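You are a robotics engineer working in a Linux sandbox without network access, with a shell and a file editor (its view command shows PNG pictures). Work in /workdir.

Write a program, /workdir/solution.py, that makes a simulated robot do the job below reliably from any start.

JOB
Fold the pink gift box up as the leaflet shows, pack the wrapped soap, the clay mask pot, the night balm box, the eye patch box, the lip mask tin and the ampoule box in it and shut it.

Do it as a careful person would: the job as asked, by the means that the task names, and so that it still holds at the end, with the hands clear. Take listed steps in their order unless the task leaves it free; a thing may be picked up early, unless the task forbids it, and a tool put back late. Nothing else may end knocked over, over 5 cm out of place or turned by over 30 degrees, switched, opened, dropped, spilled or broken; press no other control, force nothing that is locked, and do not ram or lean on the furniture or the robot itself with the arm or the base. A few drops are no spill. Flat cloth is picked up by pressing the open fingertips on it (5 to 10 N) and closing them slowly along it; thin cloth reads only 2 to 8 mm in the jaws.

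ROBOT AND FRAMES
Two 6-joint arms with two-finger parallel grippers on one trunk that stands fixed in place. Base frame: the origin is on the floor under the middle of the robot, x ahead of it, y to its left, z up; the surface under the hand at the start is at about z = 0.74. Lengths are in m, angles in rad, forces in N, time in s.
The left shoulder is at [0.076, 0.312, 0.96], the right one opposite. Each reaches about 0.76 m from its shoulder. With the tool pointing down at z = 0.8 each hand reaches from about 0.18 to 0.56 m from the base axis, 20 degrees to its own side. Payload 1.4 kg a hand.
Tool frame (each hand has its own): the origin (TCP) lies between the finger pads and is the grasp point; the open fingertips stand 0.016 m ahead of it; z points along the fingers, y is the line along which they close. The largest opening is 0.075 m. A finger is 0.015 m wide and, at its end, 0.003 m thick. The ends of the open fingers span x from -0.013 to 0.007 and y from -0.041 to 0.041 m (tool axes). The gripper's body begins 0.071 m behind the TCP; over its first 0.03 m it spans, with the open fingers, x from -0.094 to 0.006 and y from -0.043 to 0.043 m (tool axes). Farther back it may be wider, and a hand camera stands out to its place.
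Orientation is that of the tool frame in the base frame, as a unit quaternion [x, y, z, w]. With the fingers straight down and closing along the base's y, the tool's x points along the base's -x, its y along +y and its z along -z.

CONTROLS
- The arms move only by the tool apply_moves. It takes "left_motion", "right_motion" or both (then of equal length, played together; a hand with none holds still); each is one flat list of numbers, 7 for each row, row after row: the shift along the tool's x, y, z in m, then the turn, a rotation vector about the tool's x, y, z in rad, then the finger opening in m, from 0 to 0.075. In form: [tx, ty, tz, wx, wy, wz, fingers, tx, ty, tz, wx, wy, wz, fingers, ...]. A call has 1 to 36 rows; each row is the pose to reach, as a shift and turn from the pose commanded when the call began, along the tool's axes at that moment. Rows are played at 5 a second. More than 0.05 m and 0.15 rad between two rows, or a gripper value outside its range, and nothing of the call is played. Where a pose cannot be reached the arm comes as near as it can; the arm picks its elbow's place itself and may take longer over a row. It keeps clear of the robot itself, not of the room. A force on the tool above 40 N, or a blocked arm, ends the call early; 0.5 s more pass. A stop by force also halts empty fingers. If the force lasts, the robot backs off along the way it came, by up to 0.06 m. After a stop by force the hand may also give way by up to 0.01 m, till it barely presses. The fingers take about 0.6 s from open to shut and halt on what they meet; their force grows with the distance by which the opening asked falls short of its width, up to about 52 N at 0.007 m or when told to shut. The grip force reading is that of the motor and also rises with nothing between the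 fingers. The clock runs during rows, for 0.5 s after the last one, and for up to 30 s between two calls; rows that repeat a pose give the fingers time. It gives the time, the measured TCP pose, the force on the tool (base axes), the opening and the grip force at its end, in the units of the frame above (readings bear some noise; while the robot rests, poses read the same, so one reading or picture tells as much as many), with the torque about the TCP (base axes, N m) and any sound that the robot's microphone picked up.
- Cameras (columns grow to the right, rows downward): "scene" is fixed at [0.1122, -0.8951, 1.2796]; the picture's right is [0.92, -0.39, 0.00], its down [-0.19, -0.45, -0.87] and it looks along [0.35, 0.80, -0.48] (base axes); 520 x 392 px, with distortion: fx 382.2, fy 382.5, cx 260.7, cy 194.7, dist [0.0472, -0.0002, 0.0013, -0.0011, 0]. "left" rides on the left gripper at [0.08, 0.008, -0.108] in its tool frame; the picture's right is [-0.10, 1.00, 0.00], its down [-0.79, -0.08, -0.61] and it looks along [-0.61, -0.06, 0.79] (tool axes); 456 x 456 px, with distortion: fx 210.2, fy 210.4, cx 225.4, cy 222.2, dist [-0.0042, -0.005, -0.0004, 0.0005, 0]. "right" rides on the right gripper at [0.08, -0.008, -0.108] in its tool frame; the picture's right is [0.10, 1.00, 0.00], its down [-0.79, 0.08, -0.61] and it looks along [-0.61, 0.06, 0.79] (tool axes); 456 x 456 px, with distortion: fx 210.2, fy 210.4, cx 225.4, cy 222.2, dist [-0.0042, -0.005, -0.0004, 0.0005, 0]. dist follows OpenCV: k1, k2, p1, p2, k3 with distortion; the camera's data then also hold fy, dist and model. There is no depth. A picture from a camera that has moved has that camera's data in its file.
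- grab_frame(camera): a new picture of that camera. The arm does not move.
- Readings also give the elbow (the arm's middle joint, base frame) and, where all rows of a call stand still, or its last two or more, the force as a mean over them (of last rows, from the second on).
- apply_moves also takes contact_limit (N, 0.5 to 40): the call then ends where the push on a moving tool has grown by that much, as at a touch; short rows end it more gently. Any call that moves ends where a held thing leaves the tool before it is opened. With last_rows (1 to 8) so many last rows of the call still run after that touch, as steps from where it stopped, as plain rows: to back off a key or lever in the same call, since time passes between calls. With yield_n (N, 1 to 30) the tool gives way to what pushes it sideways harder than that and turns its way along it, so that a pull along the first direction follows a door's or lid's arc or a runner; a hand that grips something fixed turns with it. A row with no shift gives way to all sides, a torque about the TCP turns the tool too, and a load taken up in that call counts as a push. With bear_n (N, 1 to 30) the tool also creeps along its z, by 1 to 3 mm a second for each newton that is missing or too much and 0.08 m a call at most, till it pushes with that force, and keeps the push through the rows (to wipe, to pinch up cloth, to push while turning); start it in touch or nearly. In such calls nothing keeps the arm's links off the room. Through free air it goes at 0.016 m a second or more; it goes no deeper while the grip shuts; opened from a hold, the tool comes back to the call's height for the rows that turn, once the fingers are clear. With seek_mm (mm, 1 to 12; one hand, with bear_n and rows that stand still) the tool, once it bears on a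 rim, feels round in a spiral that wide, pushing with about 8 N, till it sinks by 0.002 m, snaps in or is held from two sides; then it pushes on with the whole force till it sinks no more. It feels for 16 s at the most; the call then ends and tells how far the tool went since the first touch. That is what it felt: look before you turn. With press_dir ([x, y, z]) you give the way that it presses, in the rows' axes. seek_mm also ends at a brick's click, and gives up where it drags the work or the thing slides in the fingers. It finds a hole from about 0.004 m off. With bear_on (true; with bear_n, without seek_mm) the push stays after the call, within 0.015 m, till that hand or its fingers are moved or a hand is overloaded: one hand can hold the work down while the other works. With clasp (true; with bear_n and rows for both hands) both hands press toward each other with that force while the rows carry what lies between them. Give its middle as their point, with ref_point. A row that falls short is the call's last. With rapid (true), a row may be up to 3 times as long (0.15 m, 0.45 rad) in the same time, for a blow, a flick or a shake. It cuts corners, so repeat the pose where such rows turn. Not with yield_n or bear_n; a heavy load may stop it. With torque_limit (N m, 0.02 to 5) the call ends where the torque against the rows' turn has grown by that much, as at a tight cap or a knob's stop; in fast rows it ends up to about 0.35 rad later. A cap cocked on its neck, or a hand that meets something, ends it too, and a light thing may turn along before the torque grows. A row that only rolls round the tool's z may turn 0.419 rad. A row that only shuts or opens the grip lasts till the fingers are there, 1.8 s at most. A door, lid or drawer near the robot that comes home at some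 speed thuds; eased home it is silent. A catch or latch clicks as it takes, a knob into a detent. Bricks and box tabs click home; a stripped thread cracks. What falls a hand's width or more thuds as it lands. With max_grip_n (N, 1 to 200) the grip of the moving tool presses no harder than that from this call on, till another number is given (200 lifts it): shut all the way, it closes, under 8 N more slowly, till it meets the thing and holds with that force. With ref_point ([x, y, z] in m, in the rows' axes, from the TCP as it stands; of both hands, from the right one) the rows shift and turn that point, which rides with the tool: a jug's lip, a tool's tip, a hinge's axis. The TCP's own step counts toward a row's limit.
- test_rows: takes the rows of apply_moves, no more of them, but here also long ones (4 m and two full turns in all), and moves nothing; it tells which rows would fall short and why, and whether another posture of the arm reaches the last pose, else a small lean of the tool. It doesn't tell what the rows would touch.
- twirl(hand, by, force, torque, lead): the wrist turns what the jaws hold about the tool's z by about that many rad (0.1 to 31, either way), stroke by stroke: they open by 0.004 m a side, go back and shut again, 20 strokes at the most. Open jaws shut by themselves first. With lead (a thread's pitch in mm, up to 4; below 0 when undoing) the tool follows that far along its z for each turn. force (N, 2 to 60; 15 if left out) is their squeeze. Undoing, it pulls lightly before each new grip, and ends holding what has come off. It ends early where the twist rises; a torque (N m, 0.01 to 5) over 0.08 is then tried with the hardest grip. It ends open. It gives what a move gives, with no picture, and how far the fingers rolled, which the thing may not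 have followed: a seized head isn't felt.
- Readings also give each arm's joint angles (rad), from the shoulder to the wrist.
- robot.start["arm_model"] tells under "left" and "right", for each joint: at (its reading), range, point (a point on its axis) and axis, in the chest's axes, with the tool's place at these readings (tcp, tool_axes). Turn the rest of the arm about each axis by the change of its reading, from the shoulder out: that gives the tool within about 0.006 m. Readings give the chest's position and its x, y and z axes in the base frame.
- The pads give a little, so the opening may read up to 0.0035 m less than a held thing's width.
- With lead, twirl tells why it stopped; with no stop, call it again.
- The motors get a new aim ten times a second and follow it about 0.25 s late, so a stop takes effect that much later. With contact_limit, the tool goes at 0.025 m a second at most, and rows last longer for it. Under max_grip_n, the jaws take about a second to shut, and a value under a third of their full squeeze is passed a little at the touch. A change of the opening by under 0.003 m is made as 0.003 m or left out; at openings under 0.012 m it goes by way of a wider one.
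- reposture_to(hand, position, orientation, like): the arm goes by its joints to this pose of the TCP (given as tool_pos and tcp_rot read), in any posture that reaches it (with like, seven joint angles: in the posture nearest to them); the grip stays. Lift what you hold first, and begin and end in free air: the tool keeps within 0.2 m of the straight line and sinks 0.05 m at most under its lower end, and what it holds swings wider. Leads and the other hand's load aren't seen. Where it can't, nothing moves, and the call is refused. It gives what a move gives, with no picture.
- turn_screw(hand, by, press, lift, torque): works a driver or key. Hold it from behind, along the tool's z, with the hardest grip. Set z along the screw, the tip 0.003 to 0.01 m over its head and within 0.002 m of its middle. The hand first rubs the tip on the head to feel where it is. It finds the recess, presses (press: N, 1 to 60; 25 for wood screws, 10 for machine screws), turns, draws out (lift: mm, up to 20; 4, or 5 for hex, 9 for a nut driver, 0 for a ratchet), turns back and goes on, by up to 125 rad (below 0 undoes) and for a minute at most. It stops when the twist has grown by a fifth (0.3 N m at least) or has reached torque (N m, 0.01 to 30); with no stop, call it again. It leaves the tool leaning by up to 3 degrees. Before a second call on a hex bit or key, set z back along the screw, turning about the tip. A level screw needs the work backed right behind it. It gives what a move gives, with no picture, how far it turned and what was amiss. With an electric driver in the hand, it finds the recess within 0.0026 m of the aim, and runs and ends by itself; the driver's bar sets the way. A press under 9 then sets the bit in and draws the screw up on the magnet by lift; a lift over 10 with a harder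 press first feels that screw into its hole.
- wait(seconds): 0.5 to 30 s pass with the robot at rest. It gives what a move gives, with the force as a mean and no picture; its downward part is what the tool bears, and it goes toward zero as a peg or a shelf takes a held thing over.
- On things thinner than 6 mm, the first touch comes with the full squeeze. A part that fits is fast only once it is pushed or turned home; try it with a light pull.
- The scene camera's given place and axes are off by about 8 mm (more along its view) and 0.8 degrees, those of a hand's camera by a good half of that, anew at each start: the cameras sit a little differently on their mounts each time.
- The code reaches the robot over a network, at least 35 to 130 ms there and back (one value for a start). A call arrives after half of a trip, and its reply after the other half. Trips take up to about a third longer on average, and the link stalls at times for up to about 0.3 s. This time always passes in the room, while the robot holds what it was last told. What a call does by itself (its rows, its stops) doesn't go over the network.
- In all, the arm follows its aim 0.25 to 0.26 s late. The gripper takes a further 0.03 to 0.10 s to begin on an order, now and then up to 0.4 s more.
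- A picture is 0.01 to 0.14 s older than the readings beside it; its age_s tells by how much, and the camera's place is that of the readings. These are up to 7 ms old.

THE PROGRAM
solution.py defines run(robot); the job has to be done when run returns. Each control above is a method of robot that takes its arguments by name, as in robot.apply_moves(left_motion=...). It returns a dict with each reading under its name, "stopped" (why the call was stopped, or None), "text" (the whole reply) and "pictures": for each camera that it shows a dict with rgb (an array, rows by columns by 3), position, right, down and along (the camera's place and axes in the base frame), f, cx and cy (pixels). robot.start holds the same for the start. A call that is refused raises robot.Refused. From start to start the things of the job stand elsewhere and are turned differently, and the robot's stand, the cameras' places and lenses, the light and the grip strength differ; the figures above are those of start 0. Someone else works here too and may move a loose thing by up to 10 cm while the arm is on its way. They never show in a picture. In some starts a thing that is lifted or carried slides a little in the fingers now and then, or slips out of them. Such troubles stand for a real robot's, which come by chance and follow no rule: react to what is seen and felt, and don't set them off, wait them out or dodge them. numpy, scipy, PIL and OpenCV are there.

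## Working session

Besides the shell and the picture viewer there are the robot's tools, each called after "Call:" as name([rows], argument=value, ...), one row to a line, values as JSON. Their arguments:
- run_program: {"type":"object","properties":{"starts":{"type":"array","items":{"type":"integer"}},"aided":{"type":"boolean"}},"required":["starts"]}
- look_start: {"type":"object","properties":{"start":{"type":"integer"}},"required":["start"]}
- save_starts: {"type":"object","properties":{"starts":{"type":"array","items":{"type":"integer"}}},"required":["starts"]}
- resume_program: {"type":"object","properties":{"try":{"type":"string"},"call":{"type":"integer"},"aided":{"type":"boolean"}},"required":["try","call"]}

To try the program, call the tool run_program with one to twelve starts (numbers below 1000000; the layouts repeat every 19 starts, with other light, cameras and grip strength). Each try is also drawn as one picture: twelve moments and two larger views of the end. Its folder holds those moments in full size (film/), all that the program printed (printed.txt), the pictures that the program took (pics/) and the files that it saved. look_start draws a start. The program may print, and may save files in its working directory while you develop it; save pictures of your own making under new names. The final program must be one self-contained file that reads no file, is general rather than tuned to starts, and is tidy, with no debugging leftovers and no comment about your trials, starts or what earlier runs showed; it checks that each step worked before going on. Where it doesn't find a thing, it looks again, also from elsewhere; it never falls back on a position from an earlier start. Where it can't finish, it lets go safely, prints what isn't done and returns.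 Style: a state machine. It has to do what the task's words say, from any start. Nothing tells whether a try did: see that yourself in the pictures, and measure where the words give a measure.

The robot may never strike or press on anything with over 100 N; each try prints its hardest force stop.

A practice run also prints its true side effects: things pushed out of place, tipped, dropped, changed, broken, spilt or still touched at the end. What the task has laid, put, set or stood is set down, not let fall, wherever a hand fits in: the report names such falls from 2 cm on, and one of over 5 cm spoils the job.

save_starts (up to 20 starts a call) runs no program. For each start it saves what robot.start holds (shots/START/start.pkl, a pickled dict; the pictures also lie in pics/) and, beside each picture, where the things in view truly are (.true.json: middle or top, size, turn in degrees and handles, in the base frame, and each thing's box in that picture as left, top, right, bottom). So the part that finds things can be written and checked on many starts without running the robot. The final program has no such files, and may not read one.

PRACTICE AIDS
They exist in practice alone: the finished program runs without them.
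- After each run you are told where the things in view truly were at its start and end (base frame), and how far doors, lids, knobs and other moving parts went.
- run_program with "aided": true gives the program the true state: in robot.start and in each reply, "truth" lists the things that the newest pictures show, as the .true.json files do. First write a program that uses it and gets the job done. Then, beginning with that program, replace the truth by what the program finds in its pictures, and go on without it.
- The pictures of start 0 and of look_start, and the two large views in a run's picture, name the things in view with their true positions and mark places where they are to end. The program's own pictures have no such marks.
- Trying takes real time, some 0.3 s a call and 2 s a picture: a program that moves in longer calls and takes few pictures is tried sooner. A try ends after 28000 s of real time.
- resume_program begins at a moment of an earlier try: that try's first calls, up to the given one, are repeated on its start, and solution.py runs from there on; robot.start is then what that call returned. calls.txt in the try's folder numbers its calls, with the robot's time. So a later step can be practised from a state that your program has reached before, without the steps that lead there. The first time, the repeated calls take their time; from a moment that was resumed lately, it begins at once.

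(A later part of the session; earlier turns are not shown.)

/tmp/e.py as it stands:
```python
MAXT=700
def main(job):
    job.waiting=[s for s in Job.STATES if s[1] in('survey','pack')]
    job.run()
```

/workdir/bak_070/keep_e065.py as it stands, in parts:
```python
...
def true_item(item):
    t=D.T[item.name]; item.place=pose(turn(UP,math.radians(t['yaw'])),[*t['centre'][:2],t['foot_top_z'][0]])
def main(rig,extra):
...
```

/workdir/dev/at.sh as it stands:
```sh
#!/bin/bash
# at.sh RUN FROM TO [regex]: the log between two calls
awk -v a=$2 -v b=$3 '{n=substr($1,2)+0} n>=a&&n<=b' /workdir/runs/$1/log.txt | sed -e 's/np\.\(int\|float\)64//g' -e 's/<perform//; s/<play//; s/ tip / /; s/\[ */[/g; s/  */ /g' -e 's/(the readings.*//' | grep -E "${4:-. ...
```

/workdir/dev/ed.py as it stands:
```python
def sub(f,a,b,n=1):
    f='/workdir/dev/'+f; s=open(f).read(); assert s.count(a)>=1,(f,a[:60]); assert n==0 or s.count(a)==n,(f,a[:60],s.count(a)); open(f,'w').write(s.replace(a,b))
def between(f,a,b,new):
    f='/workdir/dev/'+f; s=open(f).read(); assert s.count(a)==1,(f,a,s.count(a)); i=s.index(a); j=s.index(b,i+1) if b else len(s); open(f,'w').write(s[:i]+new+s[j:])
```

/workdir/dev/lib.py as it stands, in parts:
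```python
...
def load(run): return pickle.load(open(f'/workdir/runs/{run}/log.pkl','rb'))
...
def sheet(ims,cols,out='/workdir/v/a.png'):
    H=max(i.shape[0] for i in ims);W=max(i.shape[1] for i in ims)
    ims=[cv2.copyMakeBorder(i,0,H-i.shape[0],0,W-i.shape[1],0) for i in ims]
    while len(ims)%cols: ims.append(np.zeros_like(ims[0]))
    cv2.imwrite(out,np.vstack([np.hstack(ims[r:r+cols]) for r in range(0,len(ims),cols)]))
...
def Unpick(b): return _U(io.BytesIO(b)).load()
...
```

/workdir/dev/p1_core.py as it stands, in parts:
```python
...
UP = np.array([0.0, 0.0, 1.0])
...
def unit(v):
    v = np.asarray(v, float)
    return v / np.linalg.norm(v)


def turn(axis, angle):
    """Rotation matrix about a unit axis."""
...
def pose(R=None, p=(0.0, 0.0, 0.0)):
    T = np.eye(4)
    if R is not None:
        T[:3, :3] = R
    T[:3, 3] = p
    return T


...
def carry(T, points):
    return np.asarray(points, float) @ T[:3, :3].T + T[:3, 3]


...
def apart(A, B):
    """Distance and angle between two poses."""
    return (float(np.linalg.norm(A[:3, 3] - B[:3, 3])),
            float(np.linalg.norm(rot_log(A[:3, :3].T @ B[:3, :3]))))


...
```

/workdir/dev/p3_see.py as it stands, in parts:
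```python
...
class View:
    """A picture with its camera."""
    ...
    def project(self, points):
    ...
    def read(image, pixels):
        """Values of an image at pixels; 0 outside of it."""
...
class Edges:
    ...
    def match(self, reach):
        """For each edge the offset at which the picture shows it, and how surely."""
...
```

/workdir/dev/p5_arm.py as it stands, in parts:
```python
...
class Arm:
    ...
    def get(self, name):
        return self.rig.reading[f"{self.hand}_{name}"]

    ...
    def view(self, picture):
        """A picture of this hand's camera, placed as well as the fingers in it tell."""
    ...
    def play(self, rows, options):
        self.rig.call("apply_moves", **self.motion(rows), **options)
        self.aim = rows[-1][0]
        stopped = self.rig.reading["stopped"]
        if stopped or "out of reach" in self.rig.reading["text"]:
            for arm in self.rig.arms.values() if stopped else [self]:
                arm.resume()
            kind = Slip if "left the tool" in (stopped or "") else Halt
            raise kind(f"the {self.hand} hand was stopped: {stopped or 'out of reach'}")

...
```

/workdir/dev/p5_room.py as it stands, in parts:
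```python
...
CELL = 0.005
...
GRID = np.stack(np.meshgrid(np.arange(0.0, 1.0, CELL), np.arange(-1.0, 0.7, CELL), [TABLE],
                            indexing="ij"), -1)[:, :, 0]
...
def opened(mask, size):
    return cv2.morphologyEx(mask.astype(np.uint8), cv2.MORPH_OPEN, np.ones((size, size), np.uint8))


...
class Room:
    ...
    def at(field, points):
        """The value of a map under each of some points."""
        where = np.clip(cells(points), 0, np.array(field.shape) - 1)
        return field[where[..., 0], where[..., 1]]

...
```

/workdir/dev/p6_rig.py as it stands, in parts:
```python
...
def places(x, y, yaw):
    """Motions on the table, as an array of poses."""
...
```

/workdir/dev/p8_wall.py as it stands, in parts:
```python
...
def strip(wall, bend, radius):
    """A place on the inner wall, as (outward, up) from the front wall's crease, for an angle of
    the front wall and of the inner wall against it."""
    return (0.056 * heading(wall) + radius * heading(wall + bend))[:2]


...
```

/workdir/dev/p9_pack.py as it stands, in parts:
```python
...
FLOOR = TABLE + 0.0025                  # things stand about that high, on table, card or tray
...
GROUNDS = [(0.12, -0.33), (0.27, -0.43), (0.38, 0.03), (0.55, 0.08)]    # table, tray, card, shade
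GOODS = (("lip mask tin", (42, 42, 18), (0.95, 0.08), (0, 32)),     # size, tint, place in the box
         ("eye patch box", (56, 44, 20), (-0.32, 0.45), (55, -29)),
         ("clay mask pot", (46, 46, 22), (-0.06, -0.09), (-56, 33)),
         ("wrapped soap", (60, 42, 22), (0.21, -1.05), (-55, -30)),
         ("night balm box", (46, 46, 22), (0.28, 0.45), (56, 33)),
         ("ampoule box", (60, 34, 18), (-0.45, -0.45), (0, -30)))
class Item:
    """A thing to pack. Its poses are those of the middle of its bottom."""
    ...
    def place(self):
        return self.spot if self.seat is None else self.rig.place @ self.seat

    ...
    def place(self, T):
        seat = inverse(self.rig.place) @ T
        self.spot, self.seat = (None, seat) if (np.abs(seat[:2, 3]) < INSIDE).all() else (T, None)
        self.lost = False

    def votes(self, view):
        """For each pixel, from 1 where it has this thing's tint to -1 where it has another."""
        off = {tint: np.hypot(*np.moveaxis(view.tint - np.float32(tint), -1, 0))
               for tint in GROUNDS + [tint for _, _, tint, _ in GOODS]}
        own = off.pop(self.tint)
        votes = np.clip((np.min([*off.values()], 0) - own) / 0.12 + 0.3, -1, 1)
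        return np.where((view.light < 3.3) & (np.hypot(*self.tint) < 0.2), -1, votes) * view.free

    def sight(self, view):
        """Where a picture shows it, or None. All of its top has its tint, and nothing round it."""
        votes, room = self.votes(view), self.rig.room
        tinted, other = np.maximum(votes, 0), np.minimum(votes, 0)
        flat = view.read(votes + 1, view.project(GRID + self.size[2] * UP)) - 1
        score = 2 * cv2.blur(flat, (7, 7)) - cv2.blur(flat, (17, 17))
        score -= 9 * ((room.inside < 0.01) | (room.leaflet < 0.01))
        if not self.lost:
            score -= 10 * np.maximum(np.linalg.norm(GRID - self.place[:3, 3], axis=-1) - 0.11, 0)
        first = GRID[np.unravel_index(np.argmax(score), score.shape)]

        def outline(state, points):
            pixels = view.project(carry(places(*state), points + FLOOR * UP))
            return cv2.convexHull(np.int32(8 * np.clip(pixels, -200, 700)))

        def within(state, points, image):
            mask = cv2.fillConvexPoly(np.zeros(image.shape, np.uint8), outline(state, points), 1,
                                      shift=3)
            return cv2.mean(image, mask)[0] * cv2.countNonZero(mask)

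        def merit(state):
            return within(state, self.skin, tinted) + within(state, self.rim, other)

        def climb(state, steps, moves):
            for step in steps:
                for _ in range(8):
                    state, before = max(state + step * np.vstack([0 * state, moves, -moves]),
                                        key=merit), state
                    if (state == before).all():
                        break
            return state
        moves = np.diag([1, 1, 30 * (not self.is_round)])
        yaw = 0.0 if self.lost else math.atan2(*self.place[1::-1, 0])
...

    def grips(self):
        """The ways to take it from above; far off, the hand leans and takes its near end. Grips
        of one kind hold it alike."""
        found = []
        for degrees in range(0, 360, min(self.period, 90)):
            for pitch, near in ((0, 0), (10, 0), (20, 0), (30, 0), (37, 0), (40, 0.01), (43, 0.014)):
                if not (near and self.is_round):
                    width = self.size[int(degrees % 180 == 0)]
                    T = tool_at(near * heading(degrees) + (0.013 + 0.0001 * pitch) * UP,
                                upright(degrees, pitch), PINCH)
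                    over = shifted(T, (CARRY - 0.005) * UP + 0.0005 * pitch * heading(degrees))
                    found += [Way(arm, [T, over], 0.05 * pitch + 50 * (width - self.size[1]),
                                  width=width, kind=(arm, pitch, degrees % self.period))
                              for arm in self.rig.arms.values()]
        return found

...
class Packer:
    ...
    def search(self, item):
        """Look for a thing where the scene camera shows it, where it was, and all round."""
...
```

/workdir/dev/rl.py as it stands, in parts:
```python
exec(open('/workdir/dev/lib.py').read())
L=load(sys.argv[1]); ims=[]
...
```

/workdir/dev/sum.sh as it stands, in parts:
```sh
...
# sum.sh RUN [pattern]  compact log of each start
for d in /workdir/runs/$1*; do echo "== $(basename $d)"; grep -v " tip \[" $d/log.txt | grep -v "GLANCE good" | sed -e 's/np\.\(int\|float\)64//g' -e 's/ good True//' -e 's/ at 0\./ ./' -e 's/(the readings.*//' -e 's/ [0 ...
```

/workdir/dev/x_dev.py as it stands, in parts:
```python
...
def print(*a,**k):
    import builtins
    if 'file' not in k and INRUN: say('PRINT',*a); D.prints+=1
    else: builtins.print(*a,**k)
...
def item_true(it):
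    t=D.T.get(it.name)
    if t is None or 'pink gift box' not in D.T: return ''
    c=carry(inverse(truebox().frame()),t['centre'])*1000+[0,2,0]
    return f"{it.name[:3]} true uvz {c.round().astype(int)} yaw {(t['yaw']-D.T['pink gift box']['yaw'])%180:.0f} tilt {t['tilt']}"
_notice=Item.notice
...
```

```bash
cd /workdir; cat > dev/pk.sh <<'EOF'
#!/bin/bash
# pk.sh RUN: packing summary
for d in /workdir/runs/$1*; do echo -n "== $(basename $d)"; W=220 /workdir/dev/at.sh $(basename $d) ${2:-0} ${3:-99999} 'SEE|FETCH|PRINT|STOP|SLIDE|CRASH|SOUND|GLANCE BAD|TURN pack 0|TURN shut' | python3 -c "
import sys,re
on=False
for l in sys.stdin:
    l=l.strip(); w=l.split()
    if w[1]=='TURN': on=w[2]=='pack'; continue
    if not on: continue
    if w[1]=='SEE':
        own=re.search(r'\| '+w[3]+r' (\S+) \|',l); print(w[2][0]+':'+(own[1] if own else 'no'),l.split('||')[-1].replace('true uvz','').replace('tilt 0','')[5:] if w[2]=='deliver' else '',end='')
    elif w[1]=='FETCH':
        m=re.match(r'(\S+) FETCH (...).* (left|right) \((\d+), (\d+)\) (.*)',l); print('\n'+m[1],m[2],m[3][0]+m[4],m[6],end=' | ')
    elif w[1]!='STOP': print('<'+l.replace('PRINT pack the goods: ','').replace(' hand was stopped','').replace('the force on the tool passed its limit at','F')[:90]+'>',end=' ')
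"; echo; done
EOF
chmod +x dev/pk.sh; for k in 10 15 16 22 26; do dev/pk.sh 073_start$k | cut -c1-230; done
```

```text
== 073_start10s:no s:no s:no s:no s:no s:2,1 s:-1,3,-1 
#29 lip r30 w42 seat 0 32 0 4.3 | t:7,10 t:8,11 d:2,-3  [1 23 11] yaw 126 
#47 eye l0 w44 spot 0.36 0.10 0.0 | t:-1,2,-1 t:-1,1,-1 d:-1,5,-1  [-148 307 10] yaw 135 
#62 eye r0 w44 seat 54 -30 0 1.7 | t:2,5,-1 t:5,3,-1 
#69 eye r30 w56 seat 54 -30 0 4.2 | t:6,10,-1 t:6,7,-1 d:-3,3,1  [49 -26 12] yaw 90 
#86 wra l20 w60 spot 0.36 0.10 0.0 | t:4,4,-1 t:4,3,-1 d:3,5,-1  [-145 313 11] yaw 175 
#101 wra r0 w42 seat -56 -30 0 1.5 | t:2,4,2 t:1,5,1 d:4,4,-0  [-51 -28 13] yaw 90 
#122 nig l40 w46 spot 0.50 -0.06 0.0 | t:4,4,-0 t:-22,7,-13 
#128 nig l37 w46 spot 0.48 -0.04 0.0 | t:4,3,1 
#131 nig l43 w46 spot 0.50 -0.06 0.0 | t:0,2,0 t:-28,5,10 <#138 SLIDE by -20 30 -9 drag> <#148 the right: stopped in row 4 (right hand): F 48 N> <#158 SLIDE by 0 30 -9 drag> 
#172 amp l43 w60 seat 0 -34 0 6.8 | t:5,4,-2 t:-18,5,-18 <#182 SLIDE by 0 19 -6 drag> 
#196 amp l43 w60 seat 0 -34 0 6.4 | t:1,4,1 
#199 amp l43 w60 seat 0 -34 0 8.2 | t:1,2,0 t:-20,4,-14 
#210 nig l40 w46 spot 0.50 -0.06 0.0 | t:1,4,2 t:-22,8,-13 
#220 nig l40 w46 spot 0.50 -0.06 0.0 | t:1,6,-2 
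#223 nig l43 w46 seat 56 34 0 5.2 | t:0,2,-0 t:-29,-0,-16 
#230 amp l43 w60 seat 0 -34 0 9.5 | t:6,1,-2 t:-20,-2,2 
#236 amp l43 w60 seat 0 -34 0 11.4 | t:-3,0,0 t:-21,5,-18 
#247 amp l43 w60 seat 0 -34 0 7.5 | t:2,5,1 
#250 nig l40 w46 spot 0.50 -0.06 0.0 | t:3,3,-2 t:-22,-1,-2 
#261 nig l40 w46 spot 0.50 -0.06 0.0 | t:-1,2,0 
#264 nig l43 w46 seat 56 34 0 5.2 | t:-1,0,-2 t:-29,-0,-19 
#271 amp l43 w60 seat 0 -34 0 11.0 | t:7,1,-1 t:-17,3,-18 
#281 amp l43 w60 seat 0 -34 0 6.4 | t:2,5,0 
#284 amp l43 w60 seat 0 -34 0 7.4 | t:2,4,3 t:-18,1,-14 
#294 nig l43 w46 seat 56 34 0 5.2 | t:0,4,0 t:-27,1,-16 
#301 nig l43 w46 seat 56 34 0 5.2 | t:5,2,-2 
#304 amp l43 w60 seat 0 -34 0 6.4 | t:3,3,0 t:-16,0,-17 
#316 amp l43 w60 seat 0 -34 0 10.9 | t:2,1,-0 
#319 nig l43 w46 seat 56 34 0 5.2 | t:1,3,-1 t:-30,0,-16 
#326 amp l43 w60 seat 0 -34 0 6.4 | t:7,1,-1 t:-12,-2,-23 
#333 nig l43 w46 seat 56 34 0 5.2 | t:1,4,-1 t:-28,0,-19 <#339 SLIDE by -40 30 9 drag> 
#356 nig l40 w46 spot 0.50 -0.06 0.0 | t:-6,2,-1 t:-26,-5,-1 
#367 nig l43 w46 seat 56 34 0 2.1 | t:7,1,2 
#371 amp l43 w60 seat 0 -34 0 9.4 | t:4,2,-2 t:-14,-4,-20 
#382 amp l43 w60 seat 0 -34 0 10.9 | t:0,2,-1 
#385 amp l43 w34 spot 0.66 0.34 0.0 | t:no t:no s:-5,0,-0 
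#397 cla l30 w46 seat -56 34 0 1.5 | t:2,2 t:3,3 d:1,6  [-58 40 13] yaw 47 <#415 SLIDE by -13 0 6 drag> 
#435 nig l43 w46 spot 0.50 -0.06 0.0 | t:-4,2,-2 t:-30,-3,-17 <#447 PRINT Not done: pack the goods.> 
== 073_start15s:no s:no s:no s:no s:no s:no s:0,4 s:no s:no s:no s:no s:5,3,-1 
#39 lip r37 w42 seat 0 32 0 3.5 | t:6,8 t:2,4 d:-3,-2  [0 29 11] yaw 134 
#59 eye l20 w56 spot 0.42 0.08 0.0 | t:1,3,1 t:3,-1,-1 d:0,-2,-1  [-97 301 10] yaw 165 
#75 eye r0 w44 seat 54 -30 0 0.6 | t:2,0,-0 t:2,-2,-0 d:-0,-2,-2  [53 -28 12] yaw 90 
#94 cla r0 w46 seat -56 32 0 0.0 | t:no t:no s:-1,0 
#106 cla l37 w46 seat -56 32 0 2.7 | t:0,0 t:1,-3 d:3,-4  [-59 39 13] yaw 109 
#124 wra l30 w60 spot 0.42 0.08 0.0 | t:2,0,0 t:-7,2,1 d:4,12,0  [-97 299 11] yaw 164 
#138 wra r0 w42 seat -56 -30 0 3.7 | t:4,-0,-1 t:2,-1,-2 d:0,0,2  [-52 -30 13] yaw 90 
#158 nig l43 w46 spot 0.50 -0.02 0.0 | t:-6,4,3 t:-38,9,-15 
#165 nig l40 w46 spot 0.50 -0.02 0.0 | t:-2,2,1 
#168 amp l43 w60 spot 0.50 -0.02 0.0 | t:-3,1,-0 t:-29,1,14 
#175 nig l43 w46 spot 0.50 -0.02 0.0 | t:-2,3,2 t:-34,6,20 
#182 nig l40 w46 spot 0.50 -0.02 0.0 | t:-4,-2,2 
#185 amp l43 w60 spot 0.50 -0.02 0.0 | t:-0,-1,-0 t:-32,-1,5 
#192 amp l40 w60 spot 0.50 -0.02 0.0 | t:-5,0,5 
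#195 nig l43 w46 spot 0.50 -0.02 0.0 | t:-6,3,3 t:-39,9,17 
#202 nig l43 w46 spot 0.50 -0.02 0.0 | t:-3,-1,4 
#205 amp l43 w60 spot 0.50 -0.02 0.0 | t:-3,-1,-1 t:-32,1,-0 
#212 amp l43 w60 spot 0.50 -0.02 0.0 | t:-20,0,17 t:-32,1,-14 
#218 amp l40 w60 spot 0.50 -0.02 0.0 | t:-4,2,1 
#221 nig l43 w46 spot 0.50 -0.02 0.0 | t:-5,4,5 t:-33,9,-13 
#227 nig l40 w46 spot 0.50 -0.02 0.0 | t:-3,3,3 
#230 amp l43 w60 spot 0.50 -0.02 0.0 | t:-4,2,-1 t:-31,3,11 
#237 nig l43 w46 spot 0.50 -0.02 0.0 | t:-3,3,0 t:-33,9,-18 
#244 nig l40 w46 spot 0.50 -0.02 0.0 | t:-3,3,3 
#247 amp l43 w60 spot 0.50 -0.02 0.0 | t:-2,2,-2 t:-29,4,14 
#253 amp l43 w60 spot 0.50 -0.02 0.0 | t:-3,1,-3 
#256 amp l43 w60 spot 0.50 -0.02 0.0 | t:-4,2,-3 t:-31,3,12 
#263 nig l43 w46 spot 0.50 -0.02 0.0 | t:-6,4,0 t:-33,10,-19 
#270 nig l43 w46 spot 0.50 -0.02 0.0 | t:-2,2,1 
#273 amp l43 w60 spot 0.50 -0.02 0.0 | t:-6,4,-0 
#276 amp l43 w60 spot 0.50 -0.02 0.0 | t:-2,1,3 t:-30,7,-12 
#283 nig l43 w46 spot 0.50 -0.02 0.0 | t:-5,4,4 t:-35,11,-17 
#290 nig l40 w46 spot 0.50 -0.02 0.0 | t:-3,2,0 
#293 nig l43 w46 spot 0.50 -0.02 0.0 | t:-5,1,2 t:-33,9,-16 
#299 nig l43 w46 spot 0.50 -0.02 0.0 | t:-1,1,3 
#302 amp l43 w60 spot 0.50 -0.02 0.0 | t:-3,3,-2 t:-30,1,14 
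#307 amp l43 w60 spot 0.50 -0.02 0.0 | t:-3,-0,1 
#310 amp l43 w60 spot 0.50 -0.02 0.0 | t:-2,1,-3 t:-30,2,12 
#316 nig l43 w46 spot 0.50 -0.02 0.0 | t:-3,3,2 t:-35,9,-16 
#322 nig l40 w46 spot 0.50 -0.02 0.0 | t:-3,3,0 
#325 amp l43 w60 spot 0.50 -0.02 0.0 | t:-3,3,-0 t:-32,1,1 
#332 amp l43 w60 spot 0.50 -0.02 0.0 | t:-11,0,14 t:-33,1,-10 
#338 amp l43 w60 spot 0.50 -0.02 0.0 | t:-3,3,5 <#349 PRINT Not done: pack the goods.> 
== 073_start16s:no s:3,2 s:no s:no s:no s:2,6,-0 
#26 lip r0 w42 seat 0 32 0 0.4 | t:2,2 t:2,3 d:-1,2  [1 39 11] yaw 101 
#44 eye r30 w44 seat 54 -30 0 3.2 | t:-5,17,0 t:-4,5,0 d:-2,0,-2  [55 -26 12] yaw 90 
#63 wra l0 w42 spot 0.34 0.12 0.0 | t:1,7,0 t:1,4,-1 d:no  [-182 343 18] yaw 161 tilt 14
#79 wra r0 w42 seat -56 -30 0 2.1 | t:no t:17,4,-36 
#87 wra r10 w42 seat -56 -30 0 2.1 | t:-3,16,4 
#90 wra r0 w42 seat -56 -30 0 0.2 | t:no t:11,-13,-88 
#96 nig r40 w46 seat 56 32 0 2.0 | t:1,10,2 t:no d:-2,0,1  [58 34 13] yaw 179 
#114 amp l40 w34 spot 0.52 -0.08 0.0 | t:1,8,-0 t:-1,6,-1 d:0,12,1  [60 223 9] yaw 121 
#129 amp r20 w34 seat 0 -30 0 1.4 | t:0,2,-1 t:1,1,-1 d:-1,1,1  [1 -24 11] yaw 91 
#148 wra r0 w60 seat -56 -30 0 3.0 | t:no t:12,8,-16 
#155 wra r0 w42 seat -56 -30 0 0.0 | t:no t:no s:no s:6,5,6 
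#169 wra r0 w42 seat -56 -30 0 6.0 | t:no t:14,6,-34 <#176 SLIDE by -30 45 14 drag> 
#195 wra r30 w42 seat -56 -30 0 1.9 | t:-2,15,7 
#198 wra r10 w60 seat -56 -30 0 3.2 | t:1,13,7 t:2,13,6 d:no  [-64 -30 21] yaw 93 tilt 26<#217 the clay mask pot can't be brought to the box> s:144,-467 <#225 the clay mask pot can't be brought to the box> s:144,-462 <#232 the cla
#297 cla r0 w46 seat -56 32 0 1.0 | t:no t:no s:no s:0,-2 
#312 cla r20 w46 seat -56 32 0 2.2 | t:4,7 t:-1,9 d:-1,3  [-64 29 23] yaw 49 tilt 33<#337 PRINT The box is packed and shut.> 
== 073_start22s:no s:no s:no s:no s:no s:no s:no s:no s:no s:2,7 s:-2,7,1 
#37 lip r0 w42 seat 0 32 0 1.3 | t:0,4 
#41 lip r0 w42 seat 0 32 0 0.0 | t:0,3 t:3,3 d:-3,2  [0 34 11] yaw 87 
#61 eye r20 w44 seat 54 -30 0 2.3 | t:-7,10,0 t:-8,12,0 d:0,5,1  [55 -20 12] yaw 89 
#79 wra r37 w42 seat -56 -30 0 4.0 | t:-6,11,2 t:-6,-11,6 d:-1,8,5  [-55 -44 13] yaw 82 
#97 nig r37 w46 seat -56 32 0 5.2 | t:4,4,-2 t:no d:0,1,-1  [-53 37 13] yaw 179 
#115 amp l20 w34 spot 0.46 -0.08 0.0 | t:-1,8,-1 t:-3,9,-0 d:-3,8,1  [146 171 9] yaw 119 
#131 amp r0 w34 seat 0 -30 0 1.6 | t:1,3,1 t:2,0,0 d:-0,3,-0  [2 -35 11] yaw 90 <#150 the clay mask pot can't be brought to the box> s:-2,7 
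#159 cla r0 w46 seat 48 38 0 4.7 | t:0,2 t:1,2 d:-2,1  [48 38 13] yaw 44 <#184 PRINT The box is packed and shut.> 
== 073_start26s:no s:no s:no s:6,5 s:-2,5,-2 
#24 lip r20 w42 seat 0 32 0 3.4 | t:2,7 t:1,11 d:-1,-1  [-6 32 11] yaw 37 
#44 eye r30 w44 seat 54 -30 0 3.4 | t:-1,6,0 t:-2,5,0 d:1,3,1  [57 -22 12] yaw 89 
#63 wra l0 w42 spot 0.34 0.10 0.0 | t:-1,3,-1 t:-1,1,-3 d:1,3,-0  [-85 416 11] yaw 158 
#78 cla r30 w46 seat -58 34 0 2.9 | t:no t:no s:-5,4 <#92 SLIDE by -30 90 0 drag> <#97 the right: stopped in row 2 (right hand): F 42 N> 
#106 cla r30 w46 seat -58 34 0 2.1 | t:5,6 t:no d:-1,-2  [-62 36 13] yaw 71 
#125 wra r0 w42 seat -56 -30 0 1.0 | t:0,4,1 t:0,4,1 d:2,-0,3  [-54 -26 13] yaw 89 <#144 SLIDE by -90 90 14 drag> <#149 the right: stopped in row 2 (right hand): F 44 N> <#158 SLIDE by -90 90 14 drag> 
#173 nig l37 w46 seat 56 34 0 2.1 | t:3,2,-0 t:-8,3,-0 d:3,-2,0  [59 27 13] yaw 0 
#192 amp l30 w60 spot 0.54 -0.06 0.0 | t:0,1,-2 t:-2,-1,-2 d:no  [189 136 9] yaw 51 
#207 amp r30 w34 seat 6 -32 0 2.9 | t:2,-2,-0 t:2,-1,-0 d:-1,-1,2  [6 -25 11] yaw 90 <#233 PRINT The box is packed and shut.> 
```

```bash
cd /workdir; cat > dev/bh.py <<'EOF'
exec(open('/workdir/dev/lib.py').read())
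import re
def tpose(t): return pose(turn(UP,math.radians(t['yaw'])),[*t['centre'][:2],t['foot_top_z'][0]])
def beholds(run):
    L=load(run); st=[n for n in L if 'state' in L[n]]
    want={int(m[1]):(m[2],m[3],m[4]) for m in re.finditer(r'#(\d+) SEE (\w+) (...) (\w+)',open(f'/workdir/runs/{run}/log.txt').read())}
    for n in L:
        if 'behold' not in L[n]: continue
        hand,before,T,free=L[n]['behold']; job=Unpick(L[max(s for s in st if s<=n)]['state'])
        v=View(L[n]['pics'][hand],hand); v.pose=T; v.free=np.unpackbits(free)[:v.free.size].reshape(v.free.shape).astype(np.float32)
        items=[Item(job.rig,*g) for g in GOODS]
        for it,(P,lost) in zip(items,before):
            if P is not None: it.place=P
            it.lost=lost
        yield n,want[n],v,items,L[n]
def tile(v,it,e,label,size=300):
    a=(255*(v.rgb[...,::-1]/255.)**0.7).astype(np.uint8).copy(); b=cv2.cvtColor(((it.votes(v)+1)*127).astype(np.uint8),cv2.COLOR_GRAY2BGR)
    if it.name in e['T']: cv2.polylines(b,[cv2.convexHull(np.int32(v.project(carry(tpose(e['T'][it.name]),it.rim))))],True,(0,255,0),1)
    s=it.sight(v)
    if s is not None: cv2.polylines(b,[cv2.convexHull(np.int32(v.project(carry(s,it.rim))))],True,(0,0,255),1)
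    cv2.putText(a,label,(3,18),0,0.6,(0,255,255),2)
    return cv2.resize(np.hstack([a[:330],b[:330]]),None,fx=size/456,fy=size/456,interpolation=cv2.INTER_AREA)
EOF
cat > /tmp/it4.py <<'EOF'
exec(open('/workdir/dev/bh.py').read())
ims=[]
for k in (10,15,16,22,26,1):
    c=0
    for n,(who,name,ok),v,items,e in beholds(f'073_start{k}'):
        it=[i for i in items if i.name[:3]==name][0]
        if it.is_round and (ok=='False' or k==16 and 215<n<226) and c<4 and (who!='search' or n%2 or k==16): ims.append(tile(v,it,e,f'{k} {n} {who} {name}')); c+=1
print(len(ims)); sheet(ims[:21],3)
EOF
python3 /tmp/it4.py
```

```text
10
```

View /workdir/v/a.png

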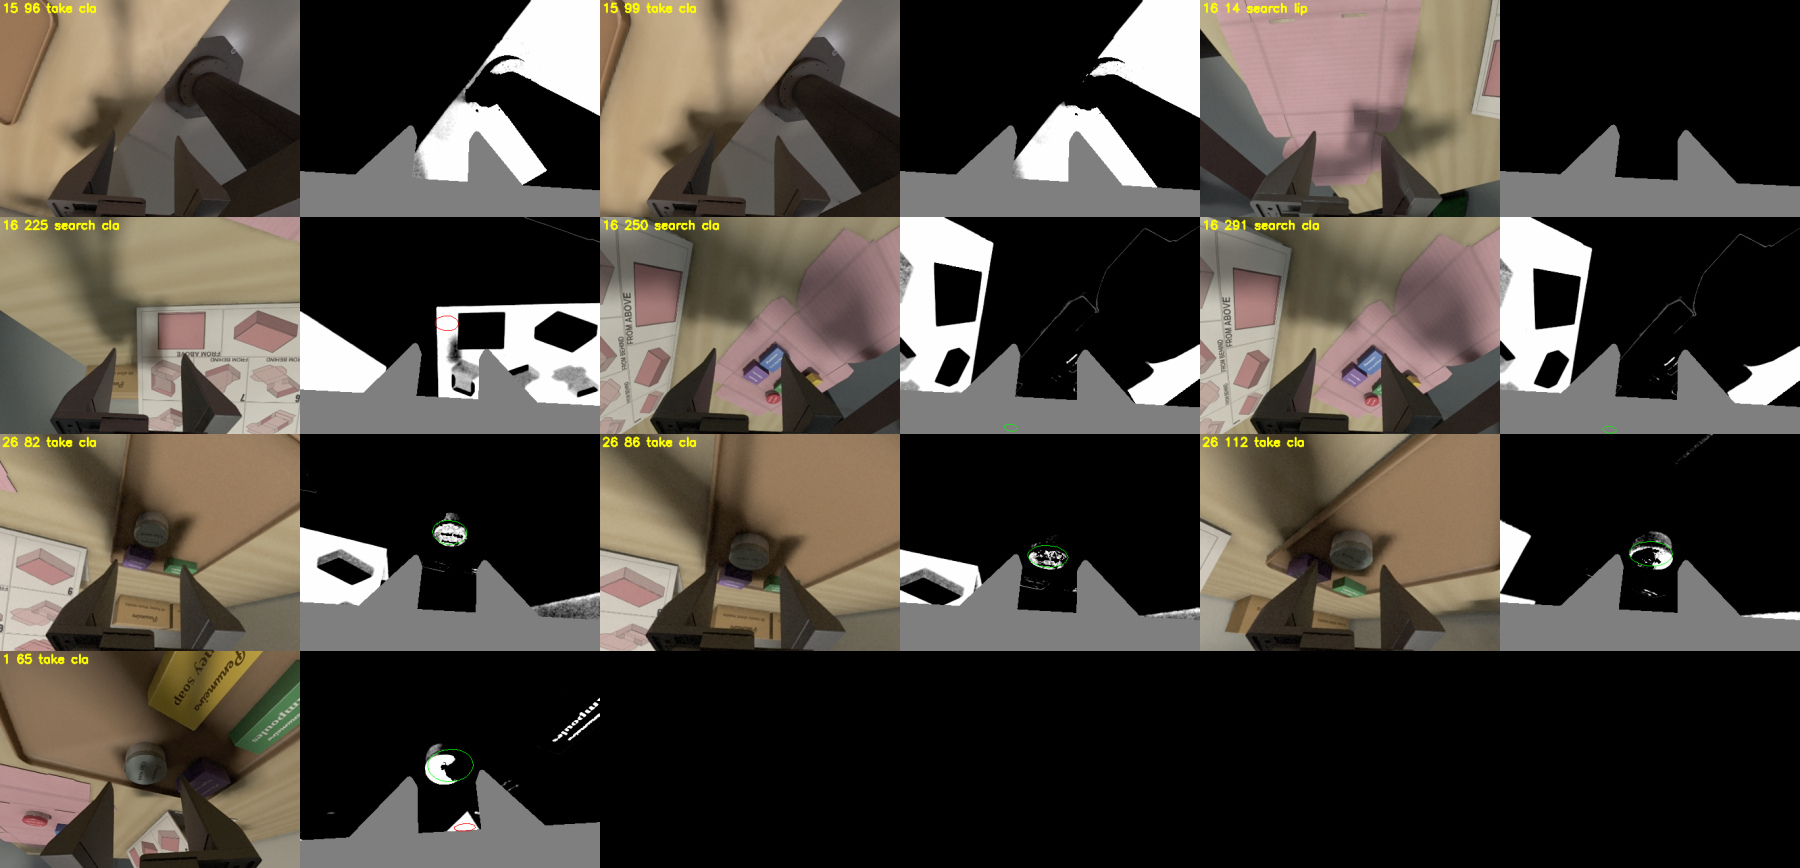

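```bash
cd /workdir; cat > /tmp/it4.py <<'EOF'
exec(open('/workdir/dev/bh.py').read())
ims=[]
def crop(v,it,e,label):
    a=(255*(v.rgb[...,::-1]/255.)**0.7).astype(np.uint8).copy(); b=cv2.cvtColor(((it.votes(v)+1)*127).astype(np.uint8),cv2.COLOR_GRAY2BGR)
    px=v.project(carry(tpose(e['T'][it.name]),it.skin)); c=tuple(map(float,px.mean(0)))
    a,b=[cv2.resize(cv2.getRectSubPix(x,(140,110),c),None,fx=2,fy=2) for x in (a,b)]
    f=lambda p:cv2.convexHull(np.int32((p-c+[70,55])*2))
    cv2.polylines(b,[f(px),f(px[:len(px)//2])],True,(0,255,0),1)
    s=it.sight(v)
    if s is not None: cv2.polylines(b,[f(v.project(carry(s,it.rim)))],True,(0,0,255),1)
    cv2.putText(a,label,(3,18),0,0.6,(0,255,255),2); return np.hstack([a,b])
for k,ns in ((15,(160,163,170,173,214,129)),(0,(49,52,109,113)),(22,(83,86))):
    B=[b for b in beholds(f'073_start{k}')]
    for m in ns:
        n,(who,name,ok),v,items,e=min(B,key=lambda b:abs(b[0]-m))
        it=[i for i in items if i.name[:3]==name][0]; ims.append(crop(v,it,e,f'{k} {n} {who} {name}'))
sheet(ims,3)
EOF
python3 /tmp/it4.py
```

```text
(no output)
```

View /workdir/v/a.png

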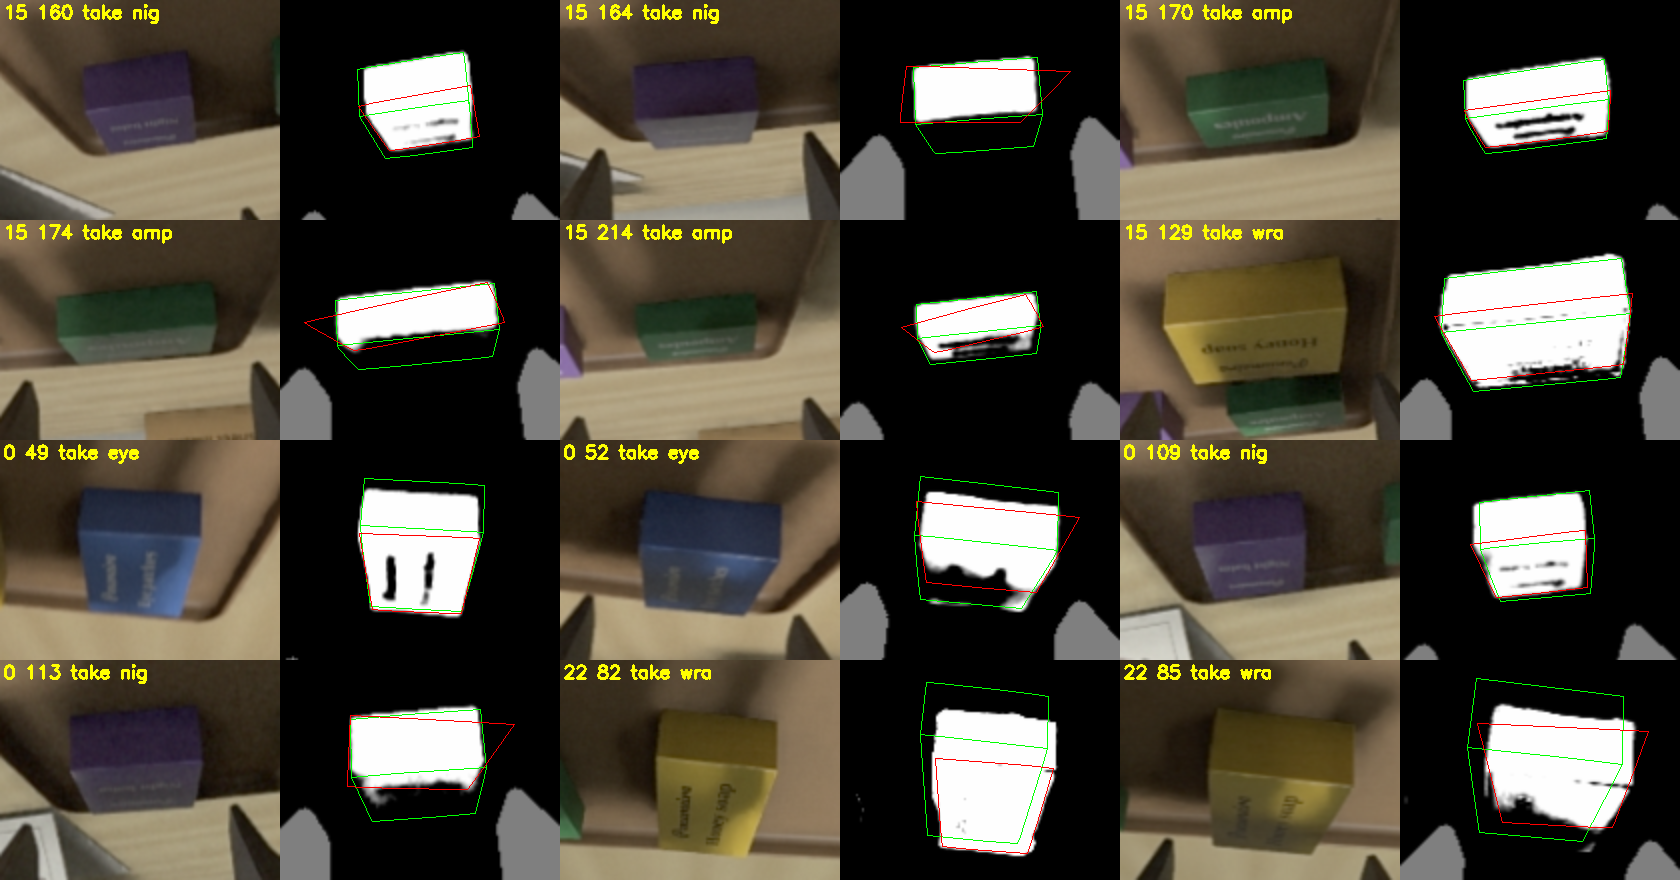

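```bash
cd /workdir; python3 - <<'EOF'
exec(open('/workdir/dev/ed.py').read())
between('p9_pack.py','    def votes(self, view):','    def grips(self):','''    def votes(self, view):
        """For each pixel, from 1 where it has this thing's tint to -1 where it has another."""
        off = {tint: np.hypot(*np.moveaxis(view.tint - np.float32(tint), -1, 0))
               for tint in GROUNDS + [tint for _, _, tint, _ in GOODS]}
        own = off.pop(self.tint)
        return np.clip((np.min([*off.values()], 0) - own) / 0.12 + 0.3, -1, 1) * view.free

    def patch(self, view, votes):
        """The point of the table where a patch of its tint and of about its size is."""
        flat = view.read(votes + 1, view.project(GRID + self.size[2] * UP)) - 1
        _, labels, stats, _ = cv2.connectedComponentsWithStats(opened(flat > 0.2, 2))
        flat[stats[labels, cv2.CC_STAT_AREA] > 5 * self.size[0] * self.size[1] / CELL ** 2] = -1
        score = 2 * cv2.blur(flat, (7, 7)) - cv2.blur(flat, (17, 17)) - 9 * (self.rig.room.inside < 0.01)
        if not self.lost:
            score -= 10 * np.maximum(np.linalg.norm(GRID - self.place[:3, 3], axis=-1) - 0.11, 0)
        return GRID[np.unravel_index(np.argmax(score), score.shape)]

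    def sight(self, view):
        """Where a picture shows it, or None. Its outline holds all of its tint. Seen steeply, its
        top has that tint for sure; at a slant the top is glossy, and the sides are surer."""
        votes = self.votes(view)
        tinted, other, first = np.maximum(votes, 0), np.minimum(votes, 0), self.patch(view, votes)
        steep = np.interp(unit(view.pose[:3, 3] - first)[2] + self.is_round, [0.55, 0.7], [0.15, 0.85])
        whole, top = tinted + (1 - steep) * other, (2 * steep - 1) * other

        def outline(state, points):
            pixels = view.project(carry(places(*state), points + FLOOR * UP))
            return cv2.convexHull(np.int32(8 * np.clip(pixels, -200, 700)))

        def within(state, points, image):
            mask = cv2.fillConvexPoly(np.zeros(image.shape, np.uint8), outline(state, points), 1,
                                      shift=3)
            return cv2.mean(image, mask)[0] * cv2.countNonZero(mask)

        def merit(state):
            return within(state, self.skin, whole) + within(state, self.rim, top)

        def climb(state, steps, moves):
            for step in steps:
                for _ in range(8):
                    state, before = max(state + step * np.vstack([0 * state, moves, -moves]),
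                                        key=merit), state
                    if (state == before).all():
                        break
            return state
        moves = np.diag([1, 1, 30 * (not self.is_round)])
        yaw = 0.0 if self.lost else math.atan2(*self.place[1::-1, 0])
        turns = sorted(np.radians(np.arange(-72, 91, 18)), key=abs)[:self.period // 18 or 1]
        state = max((climb(np.r_[first[:2], yaw + by], (0.005, 0.002), moves[:2]) for by in turns),
                    key=merit)
        state = climb(state, (0.002, 0.001, 0.0005), moves)
        shown = within(state, self.rim, view.free)
        own, wide = (within(state, self.skin * [grown, grown, 1], tinted) for grown in (1.1, 1.6))
        if (shown > 0.65 * cv2.contourArea(outline(state, self.rim)) / 64 + 10
                and merit(state) > 0.45 * shown and wide < 1.2 * own):
            return places(*state) @ pose(p=FLOOR * UP)
        return None

    def notice(self, view):
        """Keep where a hand's picture shows it, from near by and from above; tell if it does."""
        T = self.sight(view)
        if T is None:
            return False
        way = view.pose[:3, 3] - T[:3, 3]
        if np.linalg.norm(way) > (0.5 if self.lost else 0.32) or unit(way)[2] < 0.52:
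            return False
        if not self.packed or apart(T, self.place)[0] < 0.03:
            self.place = T
        return True

''')
EOF
cat > /tmp/it5.py <<'EOF'
exec(open('/workdir/dev/bh.py').read())
rows=[]
for k in eval(sys.argv[1]):
    for n,(who,name,ok),v,items,e in beholds(f'073_start{k}'):
        if k in(10,15) and n>240: continue
        for it in items:
            t=e['T'].get(it.name)
            if t is None or not(it.name[:3]==name or it.is_round): continue
            T=tpose(t); way=v.pose[:3,3]-T[:3,3]; vis=v.read(v.free,v.project(carry(T,it.rim))).mean() if it.name in e['fresh'] and way@v.pose[:3,2]<0 else 0
            s=it.sight(v); el=unit(way)[2]
            if s is None: r=None
            else:
                d=(s-T)[:3,3]*1000; a=unit(way*[1,1,0]); r=(d@a,np.cross(a,d)[2],0 if it.is_round else (np.degrees(math.atan2(s[1,0],s[0,0]))-t['yaw']+it.period/2)%it.period-it.period/2)
            rows.append((k,n,who,it.name[:3],it.name[:3]==name,vis,el,np.linalg.norm(way),t['tilt'],r))
pickle.dump(rows,open(sys.argv[2],'wb'))
EOF
cat > /tmp/it6.py <<'EOF'
import pickle,numpy as np
R=pickle.load(open('/tmp/r1.pkl','rb'))+pickle.load(open('/tmp/r2.pkl','rb'))
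for rnd in (0,1):
  for lo,hi in ((0,0.45),(0.45,0.52),(0.52,0.6),(0.6,0.7),(0.7,0.85),(0.85,1)):
    S=[r for r in R if (r[3] in('lip','cla'))==rnd and lo<r[6]<=hi and r[5]>0.8 and r[7]<0.32 and r[8]<3]
    E=np.array([r[9] for r in S if r[9] is not None])
    if len(E): print(rnd,lo,hi,len(S),'miss',len(S)-len(E),'med',np.median(E,0).round(1),'90%',np.percentile(abs(E),90,axis=0).round(1),'max',abs(E).max(0).round(0))
print('MISS',[(r[0],r[1],r[2][0],r[3]) for r in R if r[9] is None and r[5]>0.8 and r[6]>0.52 and r[7]<0.32 and r[8]<3])
print('FALSE',[(r[0],r[1],r[3],round(r[9][0])) for r in R if r[9] is not None and np.hypot(*r[9][:2])>22 and r[6]>0.45 or r[9] is not None and np.hypot(*r[9][:2])>60])
EOF
(python3 /tmp/it5.py "(0,1,2,4,8)" /tmp/r1.pkl & python3 /tmp/it5.py "(10,15,16,22,26)" /tmp/r2.pkl; wait); python3 /tmp/it6.py
```

```text
0 0 0.45 27 miss 1 med [-3.3 -0.7  0.7] 90% [7.7 4.1 2.4] max [13.  5.  5.]
0 0.45 0.52 28 miss 0 med [-5.  -1.  -0.1] 90% [15.4  4.7  5.5] max [21. 10. 15.]
0 0.52 0.6 44 miss 0 med [-3.  -1.5  0.4] 90% [14.4  4.5  2.6] max [25.  8.  4.]
0 0.6 0.7 39 miss 0 med [-2.7 -0.3  0.2] 90% [12.   5.3  3.1] max [21.  8. 20.]
0 0.7 0.85 45 miss 2 med [ 0.9 -0.9 -0.3] 90% [10.2  4.9  2. ] max [18.  7.  3.]
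0 0.85 1 49 miss 0 med [ 0.4 -1.  -0.3] 90% [5.9 4.2 1.7] max [9. 6. 4.]
1 0 0.45 6 miss 3 med [ 5.6 -3.1  0. ] 90% [12.3  5.4  0. ] max [13.  6.  0.]
1 0.45 0.52 9 miss 1 med [-2.6 -1.1  0. ] 90% [11.7  3.4  0. ] max [13.  4.  0.]
1 0.52 0.6 20 miss 5 med [ 0.1 -0.8  0. ] 90% [7.9 4.2 0. ] max [ 87. 188.   0.]
1 0.6 0.7 46 miss 11 med [-1.1 -0.4  0. ] 90% [9.5 3.8 0. ] max [13.  5.  0.]
1 0.7 0.85 84 miss 28 med [-0.4 -0.1  0. ] 90% [7.5 5.5 0. ] max [190.  24.   0.]
1 0.85 1 44 miss 6 med [ 0.8 -1.4  0. ] 90% [4.6 4.2 0. ] max [7. 9. 0.]
MISS [(0, 158, 'd', 'lip'), (1, 167, 't', 'lip'), (1, 171, 't', 'lip'), (1, 184, 'd', 'lip'), (2, 69, 'd', 'eye'), (4, 36, 's', 'cla'), (4, 40, 's', 'cla'), (4, 82, 't', 'cla'), (4, 122, 't', 'cla'), (4, 125, 't', 'cla'), (4, 128, 't', 'cla'), (4, 132, 't', 'cla'), (4, 139, 's', 'cla'), (4, 141, 't', 'cla'), (4, 144, 't', 'cla'), (4, 162, 'd', 'cla'), (4, 166, 't', 'cla'), (4, 185, 't', 'cla'), (4, 188, 't', 'cla'), (10, 29, 's', 'cla'), (10, 32, 't', 'cla'), (10, 88, 't', 'cla'), (10, 91, 't', 'cla'), (10, 127, 't', 'cla'), (10, 130, 't', 'cla'), (10, 133, 't', 'cla'), (10, 137, 't', 'cla'), (10, 198, 't', 'cla'), (10, 212, 't', 'cla'), (10, 215, 't', 'cla'), (10, 222, 't', 'cla'), (10, 225, 't', 'cla'), (10, 229, 't', 'cla'), (10, 238, 't', 'cla'), (16, 26, 's', 'cla'), (16, 65, 't', 'cla'), (16, 98, 't', 'cla'), (16, 102, 't', 'cla'), (16, 133, 't', 'cla'), (22, 32, 's', 'cla'), (22, 43, 't', 'cla'), (22, 99, 't', 'cla'), (22, 103, 't', 'cla'), (22, 131, 'd', 'cla'), (22, 135, 't', 'cla'), (22, 178, 'd', 'lip'), (26, 24, 's', 'lip'), (26, 24, 's', 'cla'), (26, 27, 't', 'cla'), (26, 86, 't', 'cla'), (26, 125, 'd', 'lip'), (26, 207, 'd', 'amp')]
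FALSE [(0, 52, 'cla', -12), (0, 122, 'cla', 290), (0, 163, 'cla', 289), (0, 173, 'cla', 286), (0, 178, 'cla', 320), (0, 195, 'cla', 328), (1, 60, 'eye', -25), (1, 65, 'cla', -190), (4, 22, 'cla', 462), (4, 24, 'cla', -64), (8, 31, 'cla', -87), (8, 34, 'cla', -98), (8, 119, 'cla', -190), (10, 18, 'cla', 460), (15, 59, 'cla', 144), (15, 82, 'cla', 264), (15, 146, 'cla', 235), (15, 164, 'cla', 321), (15, 181, 'cla', 321), (15, 201, 'cla', 322), (15, 217, 'cla', 243), (15, 226, 'cla', 325), (16, 14, 'cla', 419), (16, 16, 'cla', -109), (16, 157, 'cla', 209), (16, 169, 'cla', -410), (16, 252, 'cla', -540), (16, 297, 'cla', 332), (16, 303, 'cla', 411), (26, 14, 'cla', 460)]
```

```bash
cd /workdir; cat > /tmp/it4.py <<'EOF'
exec(open('/workdir/dev/bh.py').read())
ims=[]
def crop(v,it,e,label,c=None):
    a=(255*(v.rgb[...,::-1]/255.)**0.7).astype(np.uint8).copy(); b=cv2.cvtColor(((it.votes(v)+1)*127).astype(np.uint8),cv2.COLOR_GRAY2BGR)
    s=it.sight(v); px=v.project(carry(s if c else tpose(e['T'][it.name]),it.skin)); c=tuple(map(float,px.mean(0)))
    a,b=[cv2.resize(cv2.getRectSubPix(x,(130,110),c),None,fx=1.5,fy=1.5) for x in (a,b)]
    f=lambda p:cv2.convexHull(np.int32((p-c+[65,55])*1.5))
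    cv2.polylines(b,[f(px),f(px[:len(px)//2])],True,(0,255,0),1)
    if s is not None: cv2.polylines(b,[f(v.project(carry(s,it.rim)))],True,(0,0,255),1)
    m=np.zeros(v.free.shape,np.uint8); cv2.fillConvexPoly(m,cv2.convexHull(np.int32(px[:len(px)//2])),1); m=(m>0)&(v.free>0)
    wood=(np.linalg.norm(v.tint-[0.12,-0.33],axis=-1)<0.12)&(v.free>0)&(v.light>3)
    print(label,'tint',np.median(v.tint[m],0).round(2),'light',np.median(v.light[m]).round(1),'wood',np.median(v.tint[wood],0).round(2), 'patch off',(it.patch(v,it.votes(v))-tpose(e['T'][it.name])[:3,3]).round(2))
    cv2.putText(a,label,(3,18),0,0.5,(0,255,255),1); return np.hstack([a,b])
for k,ns in ((4,(36,82,122,141,162,-22,-24)),(10,(29,32,88,212,-18)),(16,(26,65,98,-157,-297)),(22,(32,43,131)),(26,(24,27)),(0,(-122,-178)),(8,(-31,-119)),(15,(-59,-82))):
    B={b[0]:b for b in beholds(f'073_start{k}')}
    for m in ns:
        n,(who,name,ok),v,items,e=B[abs(m)]
        ims.append(crop(v,items[2],e,f'{k} {m} {who}',m<0))
sheet(ims,4)
EOF
python3 /tmp/it4.py
```

```text
4 36 search tint [-0.05 -0.1 ] light 3.8 wood [ 0.11 -0.29] patch off [ 0.02 -0.51 -0.  ]
4 82 take tint [-0.1  -0.08] light 4.1 wood [ 0.21 -0.33] patch off [ 0.02 -0.51 -0.  ]
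4 122 take tint [-0.07 -0.07] light 4.9 wood [ 0.13 -0.32] patch off [ 0.02 -0.51 -0.  ]
4 141 take tint [-0.07 -0.07] light 4.6 wood [ 0.13 -0.32] patch off [ 0.02 -0.51 -0.  ]
4 162 deliver tint [-0.07 -0.08] light 4.8 wood [ 0.13 -0.32] patch off [ 0.02 -0.51 -0.  ]
4 -22 search tint [-0.   -0.06] light 5.1 wood [ 0.09 -0.31] patch off [ 0.13 -0.5  -0.  ]
4 -24 search tint [ 0.01 -0.07] light 5.0 wood [ 0.09 -0.31] patch off [ 0.13 -0.11 -0.  ]
10 29 search tint [-0.1  -0.08] light 4.8 wood [ 0.1 -0.3] patch off [ 0.06 -0.51 -0.  ]
10 32 take tint [-0.04 -0.17] light 3.4 wood [ 0.09 -0.31] patch off [ 0.06 -0.51 -0.  ]
10 88 take tint [-0.1  -0.08] light 4.8 wood [ 0.1  -0.33] patch off [ 0.06 -0.51 -0.  ]
10 212 take tint [-0.1  -0.08] light 4.2 wood [ 0.1  -0.32] patch off [ 0.05 -0.51 -0.  ]
10 -18 search tint [ 0.01 -0.06] light 5.1 wood [ 0.1  -0.31] patch off [ 0.16 -0.47 -0.  ]
16 26 search tint [-0.07 -0.09] light 4.5 wood [ 0.11 -0.31] patch off [ 0.03 -0.5  -0.  ]
16 65 take tint [-0.07 -0.09] light 4.4 wood [ 0.11 -0.32] patch off [ 0.03 -0.5  -0.  ]
16 98 take tint [-0.06 -0.14] light 3.9 wood [ 0.11 -0.35] patch off [ 0.03 -0.5  -0.  ]
16 -157 take tint [ 0.   -0.06] light 5.5 wood [ 0.1  -0.33] patch off [-0.18  0.1  -0.  ]
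16 -297 search tint [-0.07  0.13] light 5.2 wood [ 0.1  -0.34] patch off [-0.08 -0.34 -0.  ]
22 32 search tint [-0.04 -0.09] light 3.8 wood [ 0.15 -0.33] patch off [ 0.08 -0.56 -0.  ]
22 43 take tint [-0.07 -0.11] light 4.1 wood [ 0.11 -0.32] patch off [ 0.08 -0.56 -0.  ]
22 131 deliver tint [-0.03 -0.1 ] light 4.0 wood [ 0.16 -0.34] patch off [ 0.07 -0.55 -0.  ]
26 24 search tint [-0.09 -0.06] light 4.7 wood [ 0.1  -0.28] patch off [ 0.01 -0.52 -0.  ]
26 27 take tint [ 0.01 -0.22] light 3.3 wood [ 0.13 -0.32] patch off [ 0.01 -0.52 -0.  ]
0 -122 take tint [0.06 0.01] light 4.1 wood [ 0.11 -0.33] patch off [ 0.23  0.25 -0.  ]
0 -178 take tint [ 0.05 -0.1 ] light 5.0 wood [ 0.14 -0.35] patch off [ 0.28  0.16 -0.  ]
8 -31 take tint [ 0.06 -0.09] light 5.2 wood [ 0.15 -0.34] patch off [ 0.12 -0.13 -0.  ]
8 -119 take tint [ 0.06 -0.09] light 5.2 wood [ 0.16 -0.35] patch off [ 0.18 -0.13 -0.  ]
15 -59 deliver tint [ 0.12 -0.11] light 5.2 wood [ 0.19 -0.34] patch off [ 0.09 -0.19 -0.  ]
15 -82 take tint [ 0.03 -0.03] light 4.2 wood [ 0.18 -0.32] patch off [-0.26 -0.   -0.  ]
```

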